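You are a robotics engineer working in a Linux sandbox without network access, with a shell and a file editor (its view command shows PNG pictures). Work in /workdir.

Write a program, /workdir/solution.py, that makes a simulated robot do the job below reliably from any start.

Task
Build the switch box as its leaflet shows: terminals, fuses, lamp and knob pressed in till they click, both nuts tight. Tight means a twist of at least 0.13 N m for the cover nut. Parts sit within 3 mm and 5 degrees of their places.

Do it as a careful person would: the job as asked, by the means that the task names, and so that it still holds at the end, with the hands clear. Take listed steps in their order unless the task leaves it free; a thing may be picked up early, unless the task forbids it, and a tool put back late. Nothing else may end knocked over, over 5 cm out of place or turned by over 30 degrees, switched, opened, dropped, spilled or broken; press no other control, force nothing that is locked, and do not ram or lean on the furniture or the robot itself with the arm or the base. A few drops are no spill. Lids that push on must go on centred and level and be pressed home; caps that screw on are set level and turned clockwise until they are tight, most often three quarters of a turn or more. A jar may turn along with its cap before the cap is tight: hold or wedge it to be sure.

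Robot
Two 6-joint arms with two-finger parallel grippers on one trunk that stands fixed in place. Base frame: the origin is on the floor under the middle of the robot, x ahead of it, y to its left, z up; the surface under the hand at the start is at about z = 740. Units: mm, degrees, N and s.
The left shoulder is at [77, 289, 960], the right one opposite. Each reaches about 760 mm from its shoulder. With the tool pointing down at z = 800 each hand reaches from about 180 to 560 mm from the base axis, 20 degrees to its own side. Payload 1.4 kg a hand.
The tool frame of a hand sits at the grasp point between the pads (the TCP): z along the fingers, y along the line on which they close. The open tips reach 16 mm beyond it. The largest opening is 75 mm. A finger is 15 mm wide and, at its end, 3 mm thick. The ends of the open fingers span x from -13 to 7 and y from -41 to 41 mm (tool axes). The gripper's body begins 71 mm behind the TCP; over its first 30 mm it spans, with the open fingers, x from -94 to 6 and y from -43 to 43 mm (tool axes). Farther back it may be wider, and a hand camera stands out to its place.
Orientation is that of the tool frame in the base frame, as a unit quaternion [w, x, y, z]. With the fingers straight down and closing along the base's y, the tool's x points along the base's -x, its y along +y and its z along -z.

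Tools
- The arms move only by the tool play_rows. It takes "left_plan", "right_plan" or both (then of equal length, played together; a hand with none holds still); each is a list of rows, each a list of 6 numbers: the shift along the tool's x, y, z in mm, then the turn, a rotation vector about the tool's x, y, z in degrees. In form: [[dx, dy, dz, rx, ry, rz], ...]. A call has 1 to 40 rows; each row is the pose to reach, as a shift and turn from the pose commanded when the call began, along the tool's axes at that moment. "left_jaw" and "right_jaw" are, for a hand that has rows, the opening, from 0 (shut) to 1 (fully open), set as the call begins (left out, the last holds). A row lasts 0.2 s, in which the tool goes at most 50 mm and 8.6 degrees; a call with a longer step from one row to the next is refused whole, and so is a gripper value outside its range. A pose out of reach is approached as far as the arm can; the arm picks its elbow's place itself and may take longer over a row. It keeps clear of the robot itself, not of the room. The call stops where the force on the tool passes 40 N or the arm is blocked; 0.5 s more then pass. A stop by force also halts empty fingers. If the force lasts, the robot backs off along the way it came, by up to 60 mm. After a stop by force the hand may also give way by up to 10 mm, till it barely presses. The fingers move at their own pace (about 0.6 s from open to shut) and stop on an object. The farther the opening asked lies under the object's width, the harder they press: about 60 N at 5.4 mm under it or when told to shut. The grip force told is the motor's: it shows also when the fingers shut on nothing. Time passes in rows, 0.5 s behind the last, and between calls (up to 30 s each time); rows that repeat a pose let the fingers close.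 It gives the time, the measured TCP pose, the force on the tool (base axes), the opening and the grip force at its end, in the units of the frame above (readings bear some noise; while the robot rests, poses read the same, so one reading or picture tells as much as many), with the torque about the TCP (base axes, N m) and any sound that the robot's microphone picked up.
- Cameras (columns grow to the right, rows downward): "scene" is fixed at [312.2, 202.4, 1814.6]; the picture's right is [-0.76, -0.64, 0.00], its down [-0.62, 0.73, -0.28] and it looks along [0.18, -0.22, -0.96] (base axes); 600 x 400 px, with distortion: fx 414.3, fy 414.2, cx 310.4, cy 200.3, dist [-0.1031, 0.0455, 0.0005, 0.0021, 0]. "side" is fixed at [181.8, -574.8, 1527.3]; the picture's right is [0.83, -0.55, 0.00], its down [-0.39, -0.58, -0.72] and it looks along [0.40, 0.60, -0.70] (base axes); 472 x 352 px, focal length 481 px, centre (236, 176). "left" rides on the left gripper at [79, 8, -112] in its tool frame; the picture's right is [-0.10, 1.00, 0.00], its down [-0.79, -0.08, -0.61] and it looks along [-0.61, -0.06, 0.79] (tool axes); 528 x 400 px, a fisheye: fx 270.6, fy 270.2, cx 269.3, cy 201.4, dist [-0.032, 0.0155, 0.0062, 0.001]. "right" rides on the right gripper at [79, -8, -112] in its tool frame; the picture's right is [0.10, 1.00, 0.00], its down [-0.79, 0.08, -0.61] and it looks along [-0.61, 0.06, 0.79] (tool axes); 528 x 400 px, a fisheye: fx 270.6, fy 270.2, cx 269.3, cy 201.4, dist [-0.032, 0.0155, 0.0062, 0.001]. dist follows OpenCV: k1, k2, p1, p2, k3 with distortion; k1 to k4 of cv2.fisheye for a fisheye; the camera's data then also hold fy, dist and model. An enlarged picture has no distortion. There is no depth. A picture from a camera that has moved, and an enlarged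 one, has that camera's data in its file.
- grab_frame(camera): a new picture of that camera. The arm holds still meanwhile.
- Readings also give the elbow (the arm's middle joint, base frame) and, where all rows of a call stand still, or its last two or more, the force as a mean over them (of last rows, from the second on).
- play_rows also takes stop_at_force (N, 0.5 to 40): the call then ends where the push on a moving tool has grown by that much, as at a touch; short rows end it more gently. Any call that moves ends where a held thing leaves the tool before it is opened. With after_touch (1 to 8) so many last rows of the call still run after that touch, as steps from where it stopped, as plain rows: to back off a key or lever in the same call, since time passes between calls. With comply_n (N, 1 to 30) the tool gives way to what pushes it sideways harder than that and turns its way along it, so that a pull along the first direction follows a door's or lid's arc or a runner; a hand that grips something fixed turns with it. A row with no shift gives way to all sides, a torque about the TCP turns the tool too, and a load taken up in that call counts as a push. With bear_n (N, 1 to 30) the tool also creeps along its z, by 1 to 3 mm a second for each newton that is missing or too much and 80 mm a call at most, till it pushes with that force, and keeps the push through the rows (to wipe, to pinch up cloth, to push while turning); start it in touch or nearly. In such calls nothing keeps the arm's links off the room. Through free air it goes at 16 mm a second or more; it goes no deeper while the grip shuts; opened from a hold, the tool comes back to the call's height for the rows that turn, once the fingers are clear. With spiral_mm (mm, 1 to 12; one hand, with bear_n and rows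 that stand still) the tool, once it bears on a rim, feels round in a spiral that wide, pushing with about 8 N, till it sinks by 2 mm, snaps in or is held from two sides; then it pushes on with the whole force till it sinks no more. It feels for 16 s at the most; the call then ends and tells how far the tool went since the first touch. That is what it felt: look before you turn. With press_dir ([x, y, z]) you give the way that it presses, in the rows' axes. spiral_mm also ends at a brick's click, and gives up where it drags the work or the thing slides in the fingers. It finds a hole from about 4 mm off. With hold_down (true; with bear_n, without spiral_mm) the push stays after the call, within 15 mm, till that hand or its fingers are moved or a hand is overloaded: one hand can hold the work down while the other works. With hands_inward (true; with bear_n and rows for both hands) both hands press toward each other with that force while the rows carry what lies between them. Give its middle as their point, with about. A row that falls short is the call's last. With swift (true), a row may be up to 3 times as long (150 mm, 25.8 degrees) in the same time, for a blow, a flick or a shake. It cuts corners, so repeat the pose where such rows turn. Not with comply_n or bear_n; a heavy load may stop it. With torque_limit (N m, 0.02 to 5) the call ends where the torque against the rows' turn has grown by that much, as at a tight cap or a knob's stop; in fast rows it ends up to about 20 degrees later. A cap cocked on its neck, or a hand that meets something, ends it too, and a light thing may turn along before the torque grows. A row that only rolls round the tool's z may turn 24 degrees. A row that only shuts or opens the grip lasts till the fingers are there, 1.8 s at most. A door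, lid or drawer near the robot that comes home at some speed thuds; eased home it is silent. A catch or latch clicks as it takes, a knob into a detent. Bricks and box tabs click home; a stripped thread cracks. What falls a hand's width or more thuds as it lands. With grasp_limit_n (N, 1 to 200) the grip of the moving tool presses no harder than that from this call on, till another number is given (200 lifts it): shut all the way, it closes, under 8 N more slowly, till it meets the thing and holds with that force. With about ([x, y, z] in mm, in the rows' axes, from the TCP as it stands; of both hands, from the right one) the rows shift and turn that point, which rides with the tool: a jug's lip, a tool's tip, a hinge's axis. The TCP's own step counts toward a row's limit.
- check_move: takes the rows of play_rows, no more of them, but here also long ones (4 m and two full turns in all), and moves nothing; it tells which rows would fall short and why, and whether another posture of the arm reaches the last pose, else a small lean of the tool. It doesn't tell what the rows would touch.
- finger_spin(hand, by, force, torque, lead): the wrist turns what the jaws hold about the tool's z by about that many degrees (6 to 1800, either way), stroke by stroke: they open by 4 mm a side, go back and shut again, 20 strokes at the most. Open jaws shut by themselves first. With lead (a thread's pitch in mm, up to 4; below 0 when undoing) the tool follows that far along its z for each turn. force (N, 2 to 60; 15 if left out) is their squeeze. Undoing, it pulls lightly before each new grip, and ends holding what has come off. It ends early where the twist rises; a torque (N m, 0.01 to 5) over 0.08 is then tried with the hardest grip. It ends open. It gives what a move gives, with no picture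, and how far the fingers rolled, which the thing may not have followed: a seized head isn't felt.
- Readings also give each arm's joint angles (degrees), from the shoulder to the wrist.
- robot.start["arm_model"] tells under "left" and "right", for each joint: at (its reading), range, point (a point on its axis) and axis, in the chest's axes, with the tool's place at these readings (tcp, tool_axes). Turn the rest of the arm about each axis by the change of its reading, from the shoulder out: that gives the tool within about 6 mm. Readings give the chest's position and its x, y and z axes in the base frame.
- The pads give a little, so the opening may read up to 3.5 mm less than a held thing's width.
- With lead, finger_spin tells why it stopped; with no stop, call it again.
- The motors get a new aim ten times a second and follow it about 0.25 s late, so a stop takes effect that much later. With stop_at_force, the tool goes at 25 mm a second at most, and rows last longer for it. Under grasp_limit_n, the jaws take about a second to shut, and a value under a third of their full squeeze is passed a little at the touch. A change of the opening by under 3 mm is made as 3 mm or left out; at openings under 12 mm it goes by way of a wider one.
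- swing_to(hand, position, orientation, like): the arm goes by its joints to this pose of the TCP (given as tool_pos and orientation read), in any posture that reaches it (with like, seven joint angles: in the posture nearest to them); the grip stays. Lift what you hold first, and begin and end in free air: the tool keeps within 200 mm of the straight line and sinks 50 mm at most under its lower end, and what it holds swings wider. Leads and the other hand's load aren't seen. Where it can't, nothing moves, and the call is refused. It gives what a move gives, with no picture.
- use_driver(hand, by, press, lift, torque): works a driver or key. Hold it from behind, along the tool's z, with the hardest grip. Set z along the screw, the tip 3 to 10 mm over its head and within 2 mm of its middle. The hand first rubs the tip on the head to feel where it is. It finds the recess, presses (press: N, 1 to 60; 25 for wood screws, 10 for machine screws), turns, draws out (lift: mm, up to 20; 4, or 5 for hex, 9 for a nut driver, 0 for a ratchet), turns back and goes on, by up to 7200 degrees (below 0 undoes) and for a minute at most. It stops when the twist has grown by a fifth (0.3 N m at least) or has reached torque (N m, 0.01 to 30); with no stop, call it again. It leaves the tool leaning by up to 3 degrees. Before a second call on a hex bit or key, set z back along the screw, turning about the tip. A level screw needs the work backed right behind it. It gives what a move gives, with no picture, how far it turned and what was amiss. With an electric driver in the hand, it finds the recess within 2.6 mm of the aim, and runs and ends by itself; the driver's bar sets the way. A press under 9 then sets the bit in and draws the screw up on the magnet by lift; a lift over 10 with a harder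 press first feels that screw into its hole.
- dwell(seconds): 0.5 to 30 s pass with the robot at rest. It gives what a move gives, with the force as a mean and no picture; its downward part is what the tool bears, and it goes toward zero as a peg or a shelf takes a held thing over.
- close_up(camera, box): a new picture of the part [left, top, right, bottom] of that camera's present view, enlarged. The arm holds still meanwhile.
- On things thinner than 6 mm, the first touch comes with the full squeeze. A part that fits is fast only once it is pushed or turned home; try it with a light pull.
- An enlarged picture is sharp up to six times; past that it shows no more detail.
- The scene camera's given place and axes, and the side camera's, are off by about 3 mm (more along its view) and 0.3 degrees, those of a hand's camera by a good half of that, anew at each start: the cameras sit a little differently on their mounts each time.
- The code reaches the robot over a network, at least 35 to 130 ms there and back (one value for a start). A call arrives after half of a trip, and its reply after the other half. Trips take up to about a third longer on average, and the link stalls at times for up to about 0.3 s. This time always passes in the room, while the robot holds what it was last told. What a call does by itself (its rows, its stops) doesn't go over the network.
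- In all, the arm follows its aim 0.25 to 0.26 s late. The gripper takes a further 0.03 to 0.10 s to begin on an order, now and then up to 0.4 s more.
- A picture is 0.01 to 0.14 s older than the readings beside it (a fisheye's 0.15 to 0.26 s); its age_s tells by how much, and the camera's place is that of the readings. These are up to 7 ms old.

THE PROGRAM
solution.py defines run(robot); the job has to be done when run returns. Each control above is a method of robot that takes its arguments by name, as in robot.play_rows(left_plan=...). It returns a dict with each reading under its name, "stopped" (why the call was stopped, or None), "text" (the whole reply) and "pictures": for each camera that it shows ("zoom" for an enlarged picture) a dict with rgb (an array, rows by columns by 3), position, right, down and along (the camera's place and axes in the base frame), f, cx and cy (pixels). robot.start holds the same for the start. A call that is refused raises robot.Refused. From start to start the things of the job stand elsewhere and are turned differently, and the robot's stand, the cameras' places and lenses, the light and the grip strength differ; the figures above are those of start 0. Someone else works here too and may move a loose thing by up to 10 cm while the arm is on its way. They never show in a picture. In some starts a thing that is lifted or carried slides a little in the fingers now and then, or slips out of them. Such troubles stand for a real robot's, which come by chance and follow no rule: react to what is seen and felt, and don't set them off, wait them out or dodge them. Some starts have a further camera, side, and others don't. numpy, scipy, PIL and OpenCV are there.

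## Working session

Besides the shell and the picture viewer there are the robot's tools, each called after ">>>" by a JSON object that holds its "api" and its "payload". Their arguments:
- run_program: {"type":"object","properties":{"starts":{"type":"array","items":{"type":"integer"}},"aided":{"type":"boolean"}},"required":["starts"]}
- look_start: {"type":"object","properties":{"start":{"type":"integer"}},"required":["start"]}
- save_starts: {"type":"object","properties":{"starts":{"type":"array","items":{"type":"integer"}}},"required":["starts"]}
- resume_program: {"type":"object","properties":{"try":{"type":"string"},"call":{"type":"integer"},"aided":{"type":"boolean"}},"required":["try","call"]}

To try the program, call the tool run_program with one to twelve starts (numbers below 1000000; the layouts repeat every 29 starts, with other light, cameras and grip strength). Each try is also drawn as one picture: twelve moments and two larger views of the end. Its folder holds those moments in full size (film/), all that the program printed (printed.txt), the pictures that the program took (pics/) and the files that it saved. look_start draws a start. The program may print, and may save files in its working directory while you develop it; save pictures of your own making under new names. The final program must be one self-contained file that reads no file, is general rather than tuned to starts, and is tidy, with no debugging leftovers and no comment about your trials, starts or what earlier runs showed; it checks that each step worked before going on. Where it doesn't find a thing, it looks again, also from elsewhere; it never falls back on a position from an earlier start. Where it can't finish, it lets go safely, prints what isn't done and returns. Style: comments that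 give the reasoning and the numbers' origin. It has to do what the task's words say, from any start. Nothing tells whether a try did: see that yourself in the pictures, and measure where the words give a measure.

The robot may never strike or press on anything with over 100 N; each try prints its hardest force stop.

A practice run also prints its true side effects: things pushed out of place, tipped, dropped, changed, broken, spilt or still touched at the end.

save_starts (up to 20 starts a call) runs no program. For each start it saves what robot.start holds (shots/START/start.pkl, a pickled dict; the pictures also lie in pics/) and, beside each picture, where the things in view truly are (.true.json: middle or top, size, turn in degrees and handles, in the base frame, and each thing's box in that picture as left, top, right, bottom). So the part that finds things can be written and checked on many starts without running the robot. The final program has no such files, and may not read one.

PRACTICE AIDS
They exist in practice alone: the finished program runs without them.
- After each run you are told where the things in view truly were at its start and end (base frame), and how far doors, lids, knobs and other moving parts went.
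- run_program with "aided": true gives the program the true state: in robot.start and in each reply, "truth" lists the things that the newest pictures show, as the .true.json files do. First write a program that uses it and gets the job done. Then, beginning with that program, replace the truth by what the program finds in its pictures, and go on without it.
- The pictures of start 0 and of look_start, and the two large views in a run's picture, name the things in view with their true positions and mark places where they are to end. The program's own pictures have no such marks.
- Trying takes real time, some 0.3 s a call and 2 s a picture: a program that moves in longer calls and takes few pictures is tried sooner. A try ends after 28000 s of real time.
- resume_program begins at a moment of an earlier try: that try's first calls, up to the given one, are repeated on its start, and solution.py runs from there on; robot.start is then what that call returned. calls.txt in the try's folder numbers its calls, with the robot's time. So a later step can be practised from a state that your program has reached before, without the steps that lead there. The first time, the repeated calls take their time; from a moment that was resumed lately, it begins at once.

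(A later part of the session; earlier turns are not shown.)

```bash
cd /workdir && cat lib/finding.py
```

```text
from things import *

# ----------------------------------------------------------------------------------------------------
# Finding the things
# ----------------------------------------------------------------------------------------------------

# Colours are taken as logarithms against the board's, which takes out the light. Hues: red and blue over green.
# A shaded face is lit by the wood round it, so each hue is taken as the way from two thirds of it to the whole.
HUES = {'wood': (0, 0), 'plain': (-0.19, 0.18), 'blue': (-0.54, 0.61), 'green': (-0.73, -0.34),
        'brass': (-0.02, -0.45), 'gleam': (-0.14, -0.14), 'red': (1.08, -0.07)}
TABLE_COLOUR = np.array([0.25, 0.27, 0.18])
# Plain things differ in their level of green: black is -0.3 (0.1 where it gleams), a grey terminal 0.4, a fuse 0.77.
BLACK_BELOW, DARK_BELOW, PALE_ABOVE, FUSE_ABOVE = -0.55, 0.22, -0.15, 0.58
GLEAM_ABOVE = 0.52      # brass that mirrors a lamp has nearly the table's hue, but is lighter


def outlines(view, shape, T, tone=None):
    """The outlines of a shape's solids in a view; with a tone, of those that have it (pale, if not painted)."""
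    return [cv2.convexHull(view.project(apply(T, hull)).astype(np.float32))[:, 0]
            for k, hull in enumerate(shape.hulls) if tone in (None, shape.tones.get(k, 'pale'))]


def fill(image, polygons, value, rim=0):
    for polygon in polygons:
        polygon = np.int32(np.clip(polygon, -1e4, 1e4) * 16)
        cv2.fillConvexPoly(image, polygon, value, shift=4)
        if rim:
            cv2.polylines(image, [polygon], True, value, 2 * rim, shift=4)
    return image


def on_level(view, uv, z):
    """The point at the height z that shows at a pixel."""
    ray = view.rays(uv)[0]
    return view.T[:3, 3] + ray * (z - view.T[2, 3]) / min(ray[2], -0.01)


def along_sight(view, T, z):
    """T, shifted along the line of sight till its origin is at the height z."""
    return frame(T[:3, :3], on_level(view, view.project(T[:3, 3]), z))


def level_spread(T, aside, up, tilt, yaw):
    """The covariance of the pose T from its deviations in the room's axes."""
    return spread_in(frame(T[:3, :3].T), (aside, aside, up, tilt, tilt, yaw))


def level_fit(view, shape, T, rise=0.05):
    """The fit of a large thing that stands level within about 10 mm of T."""
    return Fit([view], shape, T, (8, 8, rise, 0.02, 0.02, 3), (12, 8, 6, 4, 2.5, 1.5, 1.2))


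def locate(view, shape, T, reach, rise=0.05):
    """The best fit of a large thing that stands level, within `reach` mm of T and turned any way."""
    pixels, best = reach * view.f / norm(T[:3, 3] - view.T[:3, 3]), None
    for yaw in sorted(range(-87, 91, 3), key=abs):
        for S in search(view, shape, T @ turn(Z * yaw), pixels, count=2):
            fit = level_fit(view, shape, along_sight(view, frame(T[:3, :3] @ rot(Z * yaw), S[:3, 3]), T[2, 3]), rise)
            best = fit if best is None or fit.found * fit.count > best.found * best.count else best
        if best.found > 0.6:
            break
    return best


class Finder:
    """Finds loose parts in one view: by colour, then by outline in every way that they may lie, then by edges."""

    def __init__(self, view, bench, parts):
        self.view, self.bench, self.parts, self.sightings = view, bench, list(parts), {}
        view.screens += [(BOX, bench.box, 0.5), (FIXTURES, bench.board, -1.0)]
        view.shading = True         # it shifts with the light, so it spoils a measure, but it tells which way up a part is
        log = np.log(cv2.GaussianBlur(view.rgb.astype(np.float32), (0, 0), 1.2) + 10)
        uv = view.grid(30)
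        ground = np.array([on_level(view, p, bench.board[2, 3]) for p in uv])
        off_board = (np.abs(apply(inv(bench.board), ground)[:, :2]) > BOARD_HALF).any(axis=1)
        wood = log[uv[:, 1].astype(int), uv[:, 0].astype(int)] - np.outer(off_board, TABLE_COLOUR)
        log -= np.median(wood[view.unscreened(ground) | (np.arange(len(uv)) == 0)], axis=0).astype(np.float32)
        self.level = log[..., 1]
        far = np.array([np.minimum(*((log[..., 0] - self.level - share * red) ** 2
                                     + (log[..., 2] - self.level - share * blue) ** 2 for share in (0.67, 1)))
                        for red, blue in HUES.values()])
        like = np.exp((far.min(axis=0) - far) / 0.008)
        like = dict(zip(HUES, like / like.sum(axis=0)))
        # The board's sheen is half plain, so the less plain a pixel is, the darker it has to be to count as dark.
        plain = np.minimum((log[..., 2] - log[..., 0]) / np.ptp(HUES['plain']), 1)
        like['dark'] = np.maximum(like['plain'] * (self.level < DARK_BELOW - 0.8 * (1 - plain)), self.level < BLACK_BELOW)
        like['pale'] = like['plain'] * np.clip(0.5 + 2 * (self.level - PALE_ABOVE), 0.3, 1)
        like['brass'] += like.pop('gleam') * (self.level > GLEAM_ABOVE)
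        # A pixel votes for a tone (1) or against it (-1); where a known thing has that tone, it says nothing.
        self.votes = {tone: (2 * share - 1) * view.rgb.any(axis=2) for tone, share in like.items()}
        for shape, T, _ in view.screens:
            if shape is not FIXTURES:
                self.strike_out(shape, T)
        for part in bench.parts:
            if part.T is not None and part not in parts:
                self.strike_out(part.kind.shape, part.T)

    def strike_out(self, shape, T):
        """Small parts may still be found on the box and the cover, where those have another tone."""
        if (apply(inv(self.view.T) @ T, shape.corners)[:, 2] > 1).any():
            for tone, votes in self.votes.items():
                fill(votes, outlines(self.view, shape, T, tone if shape in (BOX, COVER.shape) else None), 0, rim=3)

    def find(self, ghosts=()):
        """Gives the parts their poses, the surest first."""
        while self.parts:
            blobs = {tone: self.blobs(tone) for tone in {part.tone for part in self.parts}}
            options = [(*self.sighting(part, blob), part) for part in self.parts for blob in blobs[part.tone]]
            options = [(worth, score, T, part) for worth, score, T, part in options
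                       if score > 0.45 and self.likely(part, T[:3, 3], ghosts)]
            if not options:
                break
            worth, score, T, part = max(options, key=lambda option: 0.5 * option[0] + option[1])
            trace('found', part.name, worth, score, np.r_[T[:3, 3], T[2, :3]], np.sort([o[1] for o in options if o[3] is part])[-3:])
            part.T = T
            self.strike_out(part.kind.shape, T)
            self.parts.remove(part)

    def likely(self, part, spot, ghosts):
        """A part lies neither where another does, nor where its kind has proved a ghost, nor behind the board."""
        return (self.bench.vacant(spot) and all(norm(spot - place) > 9 for kind, place in ghosts if kind is part.kind)
                and apply(inv(self.bench.board), spot)[0] < BOARD_HALF[0] + 35)

    def blobs(self, tone):
        """Boxes round the patches of a tone: left, top, width, height and their area."""
        mask = cv2.morphologyEx(np.uint8(self.votes[tone] > 0.2), cv2.MORPH_OPEN, np.ones((7, 7)))
        return [tuple(blob) for blob in cv2.connectedComponentsWithStats(mask)[2][1:] if blob[4] > 150]

    def sighting(self, part, blob):
        """The pose in which the part explains a blob best: how much speaks for it, how well (0 to 1) it fits, the pose."""
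        key = part.kind, part.tone, blob
        if key not in self.sightings:
            self.sightings[key] = max(self.candidates(part, blob), key=lambda option: option[0], default=(0, 0, None))
        return self.sightings[key]

    def ways(self, part, spot):
        """Groups of like poses that a part may have at a spot, with a toll for an unlikely lie, and if they lean."""
        kind, board = part.kind, self.bench.board
        local, in_box = apply(inv(board), spot), (np.abs(apply(inv(self.bench.box), spot)[:2]) < BOX.high[:2]).all()
        # A part may lean on the board's edge, or any way on the fittings in the box.
        slopes = [(k, np.sign(local[k]) * degrees) for k in (0, 1) for degrees in (17, 33) if abs(abs(local[k]) - BOARD_HALF[k] - 5) < 22]
        slopes += [(k, degrees) for k in (0, 1) for degrees in (-25, 25) if in_box]
        leans = [np.eye(4)] + [turn(np.cross(Z, board[:3, k]) * degrees) for k, degrees in slopes]
        for (k, lie), lean in itertools.product(enumerate(kind.lies), leans):
            yaws = np.arange(0, 360 // (len(kind.twins) if abs(lie[2, 2]) > 0.9 else 1), 15)
            for some in np.split(yaws, 4 if len(yaws) == 24 else 1):
                yield 0.02 * k, lean is not leans[0], [shift(spot) @ lean @ turn(Z * yaw) @ lie for yaw in some]
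        for T in self.bench.stands(kind):
            if norm((T[:3, 3] - spot)[:2] / [2, 1]) < 15:
                yield -0.15, False, [T @ turn(Z * yaw) for yaw in (-8, 0, 8)]

    def rested(self, part, T):
        """T, shifted along the line of sight till the part rests on what is under it. A slight tilt is dropped."""
        up = part.kind.up(T)
        level = angle(up, Z) < 6
        if level:
            T = frame(rot(np.degrees(np.cross(up, Z))) @ T[:3, :3], T[:3, 3])
        for _ in range(3):
            skin = apply(T, part.kind.shape.skin)
            floor = self.bench.floor(T[None, :3, 3] if level else skin, part)
            # A level part whose middle is this near the board can't be beside it.
            if level and (np.abs(apply(inv(self.bench.board), T[:3, 3])[:2]) < BOARD_HALF + 4).all():
                floor = np.maximum(floor, self.bench.board[2, 3])
            T = along_sight(self.view, T, T[2, 3] + np.percentile(floor - skin[:, 2], 100 if level else 97))
        return T

    def unpropped(self, part, T):
        """Whether a part is tilted without bearing on two levels. It may still lean on a neighbour, but seldom does."""
        skin = apply(T, part.kind.shape.skin)
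        floor = self.bench.floor(skin, part)
        return angle(part.kind.up(T), Z) > 3 and np.ptp(floor[skin[:, 2] - floor < (skin[:, 2] - floor).min() + 4.5]) < 5

    def candidates(self, part, blob):
        view, shape = self.view, part.kind.shape
        middle, z = np.add(blob[:2], np.divide(blob[2:4], 2)), self.bench.board[2, 3]
        z = self.bench.floor(on_level(view, middle, z + 10)[None], part)[0]
        spot = on_level(view, middle, z + 10) - 10 * Z
        scale = view.f / max(apply(inv(view.T), spot)[2], 1)       # pixels a mm; the outlines are matched at one a mm
        area = blob[4] / scale ** 2
        if not 60 < area < 3500:
            return
        radius = int(1.3 * part.kind.radius) + 4
        size = (np.divide(blob[2:4], scale) + 2 * radius).astype(int)
        corner = middle - size * scale / 2

        def cut(image):
            warp = np.c_[np.eye(2) * scale, corner]
            return cv2.warpAffine(cv2.blur(image, (round(scale),) * 2), warp, size.tolist(), flags=cv2.WARP_INVERSE_MAP | 1)

        def outline(T, origin, extent):
            return fill(np.zeros(extent[::-1], np.float32), [(p - origin) / scale for p in outlines(view, shape, T)], 1)

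        def match(T):
            template = outline(T, view.project(T[:3, 3]) - radius * scale, (2 * radius,) * 2)
            _, gain, _, at = cv2.minMaxLoc(cv2.matchTemplate(votes, template, cv2.TM_CCORR))
            return gain, frame(T[:3, :3], on_level(view, corner + np.add(at, radius) * scale, T[2, 3]))
        votes = np.max([cut(self.votes[tone]) for tone in {part.tone, *shape.tones.values()}], axis=0)
        matches = [(*max(map(match, poses), key=lambda m: m[0]), toll, leans) for toll, leans, poses in self.ways(part, spot)]
        matches.sort(key=lambda m: -m[0] * (1 - 2 * m[2]))
        matches = matches[:20] + [(gain, T, toll, True) for gain, T, toll, leans in matches[:2] if toll >= 0 and not leans]
        blurs = np.array([2, 1.3, 0.8, 0.6]) * scale ** 0.8 + 0.4
        for gain, T, toll, leans in matches:
            if gain > max(0.7 * matches[0][0], 0.4 * min(area, 400)):
                tilt = 9 if leans else 0.1
                T = self.rested(part, Fit([view], shape, T, level_spread(T, 3, 0.5, tilt, 10), blurs).T)
                fit = Fit([view], shape, T, level_spread(T, 1, 0.1, 0.1, 3), blurs[-2:])
                inside = outline(fit.T, corner, size) > 0
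                filled = votes[inside].sum() / max(inside.sum(), min(area, 1.3 * inside.sum()), 1)
                score = fit.found * (0.5 + 0.5 * filled) + 0.15 * filled
                if part.tone == 'pale' and inside.any():
                    light = np.percentile(cut(self.level)[inside], 70)
                    score -= np.clip((FUSE_ABOVE - light) * (1 if part.kind is FUSE else -1), 0, 0.15)
                worth = fit.evidence(view, 1.6 * scale) / (4 * part.kind.radius) + 0.5 * filled - toll
                worth -= 0.15 * self.unpropped(part, fit.T)
                trace('  cand', part.name, fit.T[:3, 3], fit.T[2, :3], gain, toll, self.unpropped(part, fit.T), fit.found, filled, score, worth)
                yield worth, score, fit.T
```

```bash
cd /workdir && cat lib/things.py
```

```text
from arm import *

# ----------------------------------------------------------------------------------------------------
# The parts and the bench
# ----------------------------------------------------------------------------------------------------

UPRIGHT, ON_SIDE, ON_END, UPSIDE_DOWN, ON_COLLAR = (turn(v) for v in (0 * X, 90 * X, 90 * Y, 180 * X, 53 * X))
BOARD_TOP = 752.0       # the table's height, as the task gives it, and the board's thickness


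class Kind:
    """A kind of part: its shape, the ways it lies, those it may be laid down in, and how it can be gripped.

    A grip is the line on which the fingers close, the point between them, the part's width there and, if not all will
    do, the fingers' leans round that line. The first `seating` grips leave the fingers room at the part's seat."""

    def __init__(self, name, shape, lies, rests, grips, seating, likeness, weight=0.0):
        self.name, self.shape, self.weight = name, shape, weight
        self.lies, self.rests = ([shift(-Z * apply(T, shape.corners)[:, 2].min()) @ T for T in ways]
                                 for ways in (lies, rests))
        self.twins = np.array([turn(Z * 360 * k / likeness) for k in range(likeness)])     # turns that don't show
        self.round = likeness > 2
        self.radius = norm(shape.corners).max()
        self.foot, self.crown = shape.low[2] * Z, np.r_[grips[0][1][:2], shape.high[2]]
        grasps = []
        for k, (line, point, width, *leans) in enumerate(grips):
            closings = (line, -line) if line[2] or likeness == 1 else (line,)
            for lean, depth, closing in itertools.product(leans or range(0, 360, 5), (1.5, 4, 7, 10), closings):
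                along = rot(line * lean) @ (X if line[2] else -Z)
                G = frame(np.c_[np.cross(closing, along), closing, along], point + (depth - TIP) * along)
                if shape.distance(apply(G, SKIN + SKIN_OPENING * width)).min() > 0:
                    grasps.append((G, width, depth, k < seating))
        self.grasps, self.widths, self.depths, self.seats_by = (np.array(v) for v in zip(*grasps))

    def up(self, T):
        """The direction of the part at T that would be straight up in the lie that it is nearest to."""
        ups = np.vstack([(T @ self.twins)[:, :3, :3] @ lie[2, :3] for lie in (UPRIGHT, *self.lies)])
        return ups[ups[:, 2].argmax()]

    def nearest_twin(self, T, like):
        """The pose that looks the same as T and is turned least from `like`."""
        if self.round:
            side = inv(T) @ like
            return T @ turn(Z * np.degrees(np.arctan2(side[1, 0] - side[0, 1], side[0, 0] + side[1, 1])))
        return min(T @ self.twins, key=lambda twin: norm(rvec(inv(like) @ twin)))


EVERY_WAY = (ON_SIDE, UPRIGHT, UPSIDE_DOWN, ON_END)
# Leaning fingers keep off the next terminal on the rail only if they grip high and off the middle.
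TERMINAL = Kind('terminal', terminal_shape(), EVERY_WAY, (UPRIGHT, ON_SIDE),
                [(X, 3 * Z, 40), (X, 8 * Z, 40), (X, 10 * Z - 4 * Y, 40, *range(-55, -15, 5)), (Y, 4 * Z, 14), (Z, 3 * Z, 22)], 3, 2)
FUSE = Kind('fuse', fuse_shape(), (ON_SIDE, UPSIDE_DOWN, ON_END), (ON_SIDE, ON_END),
            [(X, 5 * Z, 42), (Y, 6 * Z, 18), (Z, 5 * Z, 18)], 2, 2)
GROMMET = Kind('grommet', grommet_shape(), (UPRIGHT, ON_SIDE, UPSIDE_DOWN, ON_END), (UPRIGHT, ON_SIDE),
               [(Y, 4 * Z, 13), (X, 0 * Z, 28), (Z, 0 * Z, 25)], 1, 2)
NUT = Kind('nut', nut_shape(), (UPRIGHT, UPSIDE_DOWN, ON_SIDE, ON_COLLAR), (UPRIGHT, UPSIDE_DOWN, ON_SIDE),
           [(X, 2.5 * Z, 21.4)], 1, 24)
KNOB = Kind('knob', knob_shape(), (UPRIGHT, UPSIDE_DOWN, ON_SIDE), (UPRIGHT, UPSIDE_DOWN, ON_SIDE),
            [(X, 0 * Z, 27.4)], 1, 24)
LAMP = Kind('lamp', lamp_shape(), (UPRIGHT, ON_SIDE), (UPRIGHT,), [(X, 10 * Z, 17.5)], 1, 24)
COVER = Kind('cover', cover_shape(), (UPRIGHT,), (), [(Y, np.array([10, 0, 15.0]), 60)], 1, 1, 2.1)


class Part:
    """A part and its pose (None while that is unknown).

    It is `seated` once it has entered its seat, `fast` once it has clicked or is tight, and `done` once it is seen home."""

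    def __init__(self, name, kind, tone, T=None):
        self.name, self.kind, self.tone, self.T = name, kind, tone, T
        self.seated = self.fast = self.done = False
        # How often the fingers have missed it since they last moved it, have shoved it, and have met a stop with it.
        self.misses = self.shoves = self.stops = 0


class Seat:
    """Where a part belongs, in the box's frame, and how it gets there.

    It is lined up `gap` mm over its first touch, which is `entry` mm over the seat, to `within` (see Arm.settle);
    if it has play only one way, it is `tight` across that. It then slides freely down to `loose` mm over the seat,
    and is made fast by a 'click', by its 'thread' or by a light 'push'."""

    def __init__(self, p, fastening, entry, loose, tight=None, within=(0.6, 2.5, 1.2, 1.2), gap=4.0):
        self.T, self.fastening, self.entry, self.loose = shift(p), fastening, entry, loose
        self.tight, self.within, self.gap = tight, within, gap


class Bench:
    """Where everything is. The box stands loose on the board, and is in `doubt` by some mm after a touch."""

    def __init__(self, parts, board=None, box=None):
        self.parts, self.board, self.box, self.doubt = parts, board, box, 0.3
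        self.ghosts = []        # kinds and places of parts that were not there when a hand came for them
        self.cover = next(part for part in parts if part.kind is COVER)

    def at(self, x, y, z):
        return self.board @ shift((x, y, z))

    def landmark(self):
        """The shape that tells best where the box is, and its pose."""
        return (COVER.shape, self.cover.T) if self.cover.seated else (BOX, self.box)

    def move_box(self, old, new):
        """Moves the box, with all that is in it, on the level as a landmark has moved."""
        change = shift((new - old)[:3, 3] * [1, 1, 0]) @ turn(Z * rvec(new @ inv(old))[2], old[:3, 3])
        self.box, self.doubt = change @ self.box, 0.3
        for part in self.parts:
            if part.seated:
                part.T = change @ part.T

    def vacant(self, spot):
        return all(norm(spot - part.T[:3, 3]) > 9 for part in self.parts if part.T is not None)

    def solids(self, but=None):
        """The things that must not be touched and those that had better not be, as shapes with their poses."""
        fixed, loose = [(BOX, self.box), (FIXTURES, self.board)], [(SURROUNDINGS, self.board)]
        for part in self.parts:
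            if part is not but and part.T is not None:
                (fixed if part.seated or part.kind is COVER else loose).append((part.kind.shape, part.T))
        return fixed, loose

    def floor(self, points, but=None):
        """The height of the fixed things under each point."""
        fixed = [(GROUND, self.board)] + self.solids(but)[0]
        return np.max([shape.top(apply(inv(T), points)) + T[2, 3] for shape, T in fixed], axis=0)

    def clearance(self, points, but=None, doubt=0.0):
        """How far points, each in `doubt` by so many mm, keep from the ground, fixed things and loose ones."""
        doubt = doubt + np.zeros(len(points))
        gaps = []
        for group in ([(GROUND, self.board)], *self.solids(but)):
            gap = 25.0
            for shape, T in group:
                local = (points - T[:3, 3]) @ T[:3, :3]
                near = ((local > shape.low - gap) & (local < shape.high + gap)).all(axis=1)
                if near.any():
                    gap = min(gap, (shape.distance(local[near]) - doubt[near]).min())
            gaps.append(gap)
        return gaps

    def gripper_clearance(self, T, openings, but=None):
        """The same for the gripper at T. A degree's error in its lean puts its far ends in doubt."""
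        points = np.vstack([apply(T, SKIN + SKIN_OPENING * opening) for opening in openings])
        low = points[:, 2] < self.box[2, 3] + 110
        return self.clearance(points[low], but, np.tile(0.017 * norm(SKIN - TIP * Z), len(openings))[low])

    def free_spots(self, part, count=12):
        """Places on the board with room to lay a part down, well apart; roomy ones near the robot come first."""
        ring = np.array([(0, 0, 10), *[rot(Z * a) @ (r, 0, 10) for a in range(0, 360, 30) for r in (12, 25)]])
        grid = np.array(list(itertools.product(range(-130, 120, 20), range(-290, 291, 20), [0])))
        points = apply(self.board, (grid[:, None] + ring).reshape(-1, 3))
        room = np.full(len(points), 40.0)
        for shape, T in sum(self.solids(part), []):
            local = apply(inv(T), points)
            near = ((local > shape.low - 40) & (local < shape.high + 40)).all(axis=1)
            room[near] = np.minimum(room[near], shape.distance(local[near]))
        room = room.reshape(len(grid), -1).min(axis=1)
        worth, spots = np.where(room > 10, 100 + room - 0.15 * grid[:, 0], 0), []
        while len(spots) < count and worth.max() > 0:
            spots.append(grid[worth.argmax()])
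            worth[norm(grid - spots[-1]) < 65] = 0
        return [self.at(*spot) for spot in spots]

    def stands(self, kind):
        """The poses in which the board's fixtures hold this kind of part."""
        if kind is FUSE:
            return [self.at(x, y, NEST_TOP + 4) for x, y in NESTS]
        return [self.at(*LAMP_RING, 16)] if kind is LAMP else []

    def free_nests(self, part):
        nests = self.stands(FUSE) if part.kind is FUSE else []
        return [T for T in nests if self.clearance(apply(T, FUSE.shape.skin), part)[2] > 5]


# ----------------------------------------------------------------------------------------------------
# Planning: which hand takes a part how, and where it is laid down to be taken anew
# ----------------------------------------------------------------------------------------------------

LIFT = 55.0             # takes a part's foot from the box's floor over its rim
PICK_ROOM, RELEASE_ROOM = (14.0, 7.0), (14.0, 9.0, 5.0)     # how much wider than a part the fingers come, and leave
SHOVE_OPENING = 12.0    # no part passes between the fingers
TIP_EDGE = np.array([FINGER_FRONT, 0, TIP])     # where shut fingers that lean outward touch first
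LAST_RESORT = 20.0      # a cost above that of any other chain of moves


class Move:
    """A part is taken at `start` and put at `end`.

    The tool is at `grasp` in the part's frame, and its fingers come `room` mm wider than the part."""

    def __init__(self, arm, part, index, start, end, room, last):
        self.arm, self.part, self.index, self.start, self.end = arm, part, index, start, end
        self.grasp, self.width, self.room, self.last = part.kind.grasps[index], part.kind.widths[index], room, last
        self.nested = part.kind is FUSE and end[2, 2] > 0.9 and not last


def shortfall(value, enough, least):
    """A cost that grows from 0 where a value is `enough` to 1 at its `least`, and bars anything below."""
    return np.where(value < least, np.inf, np.clip((enough - value) / (enough - least), 0, 1) ** 2)


class Place:
    """A place where a part may lie: the `poses` that look alike there, and the `costs` of holding it in them."""

    def __init__(self, poses, costs, rooms, toll, rise):
        self.poses, self.costs, self.rooms, self.toll, self.rise = poses, costs, rooms, toll, rise
        self.checked = np.zeros(costs.shape[2], bool)       # the grasps whose collisions are in the costs


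class Planner:
    """Finds the cheapest chain of moves that takes a part to its seat.

    A move costs 1, and more with little room for the joints or the gripper. Reach is worked out for every
    place and grasp at once; collisions, which take longer, only for the places that a best chain uses."""

    def __init__(self, bench, arms, part):
        self.bench, self.arms, self.part, self.kind, self.lows = bench, arms, part, part.kind, {}

    def place(self, T, floor, rooms, toll=np.inf, rise=0.0):
        """A place with its costs by arm, pose and grasp, as if nothing but a level floor were in the way."""
        kind, poses = self.kind, T @ self.kind.twins
        tools = poses[:, None] @ kind.grasps
        key = (poses[:, 2] - [0, 0, 0, floor]).round(2).tobytes()
        if key not in self.lows:
            up = tools[..., 2, :3]
            self.lows[key] = (up @ SKIN_HULL.T).min(axis=-1) + tools[..., 2, 3] - floor - np.abs(up[..., 1]) * kind.widths / 2
        open_to = (self.lows[key] > 0) & (tools[..., 2, 2] < -0.35)
        costs = np.full((len(self.arms), *open_to.shape), np.inf, np.float32)
        for cost, arm in zip(costs, self.arms):
            room = arm.room(shift(Z * rise) @ tools[open_to])
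            cost[open_to] = 0.8 * shortfall(room, 9, 1.5) + 0.1 * (1 + tools[open_to][:, 2, 2])
        return Place(poses, costs, rooms, toll, rise)

    def crowd_cost(self, place, pose, g):
        """The cost of the gripper's nearness to other things, with the best of the place's openings."""
        T, width, options = place.poses[pose] @ self.kind.grasps[g], self.kind.widths[g], []
        for k, room in enumerate(place.rooms):
            opening = min(width + room, FULL_OPENING)
            ground, fixed, loose = self.bench.gripper_clearance(T, [opening, width], self.part)
            # To graze a fixed thing is worse than three moves more, and to jostle a loose one is the last resort.
            options.append((0.3 * shortfall(ground, 3, 0.3) + 3 * shortfall(fixed, 5, -3) + 3 * (fixed < 0.3)
                            + 15 * shortfall(loose, 4, -15) + LAST_RESORT * (loose < -2) + 0.3 * k, room))
            if options[0][0] < 0.3:
                break
        cost, room = min(options)
        # A finger can slide closely past a neighbour only once the seat guides the part.
        if place.rise and fixed < 1.5:
            cost += 3 * (self.bench.gripper_clearance(shift(Z * 0.8 * place.rise) @ T, [width], self.part)[1] < 1.5)
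        return cost, room

    def add_crowding(self, place, wanted):
        """Adds the collisions' costs for each wanted grasp's most promising poses, and bars its others."""
        costs = place.costs
        for g in np.flatnonzero(wanted & ~place.checked & np.isfinite(costs).any(axis=(0, 1))):
            best = np.full(len(self.arms), np.inf)
            for rank, pose in enumerate(np.argsort(costs[:, :, g].min(axis=0))):
                if rank < 30 and (costs[:, pose, g] < best - 0.03).any():
                    costs[:, pose, g] += self.crowd_cost(place, pose, g)[0]
                    best = np.minimum(best, costs[:, pose, g])
                else:
                    costs[:, pose, g] = np.inf
        place.checked |= wanted

    def stops(self):
        """The poses in which the part can be laid down on the way, each with a toll for how shaky it is."""
        kind, yaws = self.kind, [turn(Z * a) for a in range(0, 360, 30)]
        stops = [(T, 0.2) for T in self.bench.free_nests(self.part)]
        # A part that has fallen awkwardly may have to be turned on the level before a hand can tip it over.
        now = max(kind.lies, key=lambda lie: ((self.part.T @ kind.twins)[:, 2, :3] @ lie[2, :3]).max())
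        rests = kind.rests + [now] * (kind is not COVER and not any(np.allclose(now, rest) for rest in kind.rests))
        for spot, rest in itertools.product(self.bench.free_spots(self.part), rests):
            level = abs(rest[2, 2]) > 0.9
            stops += [(spot @ yaw @ rest, 0.1 if rest[2, 3] < 15 else 0.6)
                      for yaw in (yaws if not level else yaws[:1] if kind.round else yaws[:6])]
        return stops

    def goal(self, seat):
        """The seat as a place. Upright fingers press best, the camera should see the part, and a nut needs long strokes."""
        kind, T = self.kind, self.bench.box @ seat.T
        place = self.place(T, self.bench.box[2, 3], RELEASE_ROOM[-1:], rise=seat.entry)
        place.costs += np.where(kind.seats_by, 0.5 * (1 + kind.grasps[:, 2, 2]), np.inf)
        eyes = (inv(self.bench.box) @ place.poses[:, None] @ kind.grasps @ self.arms[0].mount)[..., :3, 3] + Z * seat.entry
        place.costs += 0.7 * BOX.hides(eyes.reshape(-1, 3), apply(seat.T, Z * seat.entry)).reshape(eyes.shape[:2])
        if seat.tight is not None:      # a picture errs most along the line of sight, so that should run across the tight way
            place.costs += 5 * shortfall(90 - np.abs(90 - angle(eyes - apply(seat.T, Z * seat.entry), seat.tight)), 22, 0)
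        for cost, arm in zip(place.costs, self.arms) if seat.fastening == 'thread' else ():
            start, span = strokes(arm, T, kind.grasps)
            middles = shift(Z * seat.entry) @ T @ np.array([turn(Z * yaw) for yaw in start - span / 2]) @ kind.grasps
            # A hand that leans by over 47 degrees sweeps round below the box's rim.
            cost += shortfall(span, 200, 60) + shortfall(arm.room(middles), 9, 1.5) + np.where(kind.grasps[:, 2, 2] > -0.68, np.inf, 0)
        return place

    def plan(self, seat, avoid):
        """The cost and the chain of moves to the seat, if any. Holds (arm, grasp) to `avoid` are those that have failed."""
        kind, top = self.kind, self.bench.box[2, 3]
        fees = np.tile(1 + 0.25 * shortfall(kind.depths, 9, 0), (len(self.arms), 1))
        for arm, g in avoid:
            fees[self.arms.index(arm)] += 0.6 * self.like(g) * (kind.widths == kind.widths[g])
        places = [self.place(self.part.T, top - BOARD, PICK_ROOM), self.goal(seat)]
        cost, chain = self.search(places, fees.ravel())
        if cost > 2.3:          # two moves cost at least that
            places += [self.place(T, top, PICK_ROOM[:1], toll) for T, toll in self.stops()]
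            cost, chain = self.search(places, fees.ravel())
        return cost, [self.move(places[a], hold, places[b], b == 1) for a, hold, b in chain]

    def like(self, g):
        """Which grasps come from about the same side as this one."""
        return norm(self.kind.grasps[:, :3, 2] - self.kind.grasps[g, :3, 2]) < 0.2

    def search(self, places, fees):
        """The cheapest chain whose collisions have all been looked into, and its cost."""
        table = np.array([place.costs.min(axis=1).ravel() for place in places])
        while True:
            cost, chain = self.cheapest(table, fees, np.array([place.toll for place in places]))
            used = [(p, hold % len(self.kind.grasps)) for a, hold, b in chain for p in (a, b)]
            if all(places[p].checked[g] for p, g in used):
                return cost, chain
            for p, g in used:
                if not places[p].checked[g]:
                    self.add_crowding(places[p], self.like(g))
                    table[p] = places[p].costs.min(axis=1).ravel()

    @staticmethod
    def cheapest(table, fees, tolls):
        """Links (place, hold, place) from place 0 to place 1, given each place's cost for each hold."""
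        holds, stages, best = table[0] + fees, [], (np.inf, [])
        for length in range(1, 6):
            ends = holds + table[1]
            if ends.min() < best[0]:
                chain, hold, place = [], ends.argmin(), 1
                for came_from, brought_by in reversed(stages):
                    chain.insert(0, (came_from[hold], hold, place))
                    place = came_from[hold]
                    hold = brought_by[place]
                best = ends.min(), [(0, hold, place)] + chain
            if best[0] < length + 1.1:
                break
            laid = table + holds.astype(np.float32)
            taken = table + (laid.min(axis=1) + tolls).astype(np.float32)[:, None]
            stages.append((taken.argmin(axis=0), laid.argmin(axis=1)))
            holds = taken.min(axis=0) + fees
        return best

    def move(self, source, hold, goal, last):
        side, g = divmod(hold, len(self.kind.grasps))
        start, end = (place.costs[side, :, g].argmin() for place in (source, goal))
        room = self.crowd_cost(source, start, g)[1]
        move = Move(self.arms[side], self.part, g, source.poses[start], goal.poses[end], room, last)
        move.costs = (source.costs[side, :, g].min(), goal.costs[side, :, g].min())
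        return move


def best_shove(bench, arms, part):
    """How to shove a part that is hard to get at into the open and toward the robot.

    Returns the arm and the tool's first and last pose, or None."""
    shape, middle = part.kind.shape, part.T[:3, 3]
    skin, fingers = apply(part.T, shape.skin), SKIN + SKIN_OPENING * SHOVE_OPENING
    least = np.minimum(bench.clearance(skin, part), 4) - 1.5
    bases, ways = np.array([BASE[arm.hand] for arm in arms]), []
    for way in (rot(Z * a) @ X for a in range(0, 360, 15)):
        for length in range(10, 91, 10):
            gaps = bench.clearance(skin + way * length, part)
            # The part has to slide on as it lies, and not tumble off the board.
            if (gaps < least).any() or gaps[0] > least[0] + 3:
                break
            nearer = norm(middle - bases).min() - norm(middle + way * length - bases).min()
            ways += [(min(nearer, 55) + min(gaps[1:]) + 0.1 * length, length, way)] if length >= 30 else []
    for _, length, way in sorted(ways, key=lambda option: -option[0])[:30]:
        options = []
        for arm, lean, yaw in itertools.product(arms, (15, 30, 38, 45), range(-90, 91, 30)):
            R = pointing((0, 0, 0), heading(middle - BASE[arm.hand]), lean) @ turn(Z * yaw)
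            low = apply(R, fingers)[:, 2].min()
            T = shift(np.r_[middle[:2], max(skin[:, 2].min() + 4, middle[2] - 4) - low] - apply(R, TIP * Z) * [1, 1, 0]) @ R
            for back in range(16, 61, 4) if arm.room(T) > 1.5 else ():
                start, end = shift(-way * back) @ T, shift(way * (length - back + 8)) @ T
                if shape.distance(apply(inv(part.T) @ start, fingers)).min() > 5:
                    gaps = np.min([bench.gripper_clearance(between(start, end, share), [SHOVE_OPENING], part)
                                   for share in np.linspace(0, 1, 5)], axis=0)
                    # Fingers that go abreast keep the part from turning aside.
                    options.append((shortfall(min(arm.room(start), arm.room(end)), 9, 1.5) + shortfall(min(gaps), 5, 0.5)
                                    + abs(R[:3, 1] @ way), arm, start, end))
                    break
        best = min(options, key=lambda option: option[0], default=[np.inf])
        if best[0] < np.inf:
            return best[1:]
    return None


def best_push(bench, arms, part):
    """The arm, and the pose of its tool, in which the shut fingers press on a seated part with the least give."""
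    crown, options = apply(part.T, part.kind.crown), []
    for arm, lean, yaw in itertools.product(arms, range(5, 56, 5), range(-60, 61, 20)):
        R = pointing((0, 0, 0), heading(crown - BASE[arm.hand]) + yaw, lean)
        T = shift(crown - apply(R, TIP_EDGE)) @ R
        if arm.room(T) > 1.5:
            q = arm.joints(T)
            give = norm(jacobian(arm.hand, q, TIP_EDGE)[:3] @ arm.loading(-Z, TIP_EDGE, q=q))      # 4 to 8 mm for each N
            crowding = 3 * shortfall(min(bench.gripper_clearance(T, [0], part)), 6, -1)
            options.append((give / 3 + shortfall(arm.room(T), 9, 1.5) + crowding, arm, T))
    best = min(options, key=lambda option: option[0], default=[np.inf])
    return best[1:] if best[0] < np.inf else None


def strokes(arm, seat, grasps):
    """For each grasp of a nut on its stud, the longest clockwise stroke that the arm can follow: start, degrees."""
    yaws = np.arange(180, -180, -6)
    T = (seat @ np.array([turn(Z * yaw) for yaw in yaws]))[:, None] @ grasps
    follows = arm.room(T) > 4
    run, longest, last = np.zeros((3, len(grasps)))
    for k in range(2 * len(yaws)):
        run = (run + 1) * follows[k % len(yaws)]
        last, longest = np.where(run > longest, k, last), np.maximum(run, longest)
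    return 180 - 6 * (last - longest + 1), 6 * (longest - 1)
```

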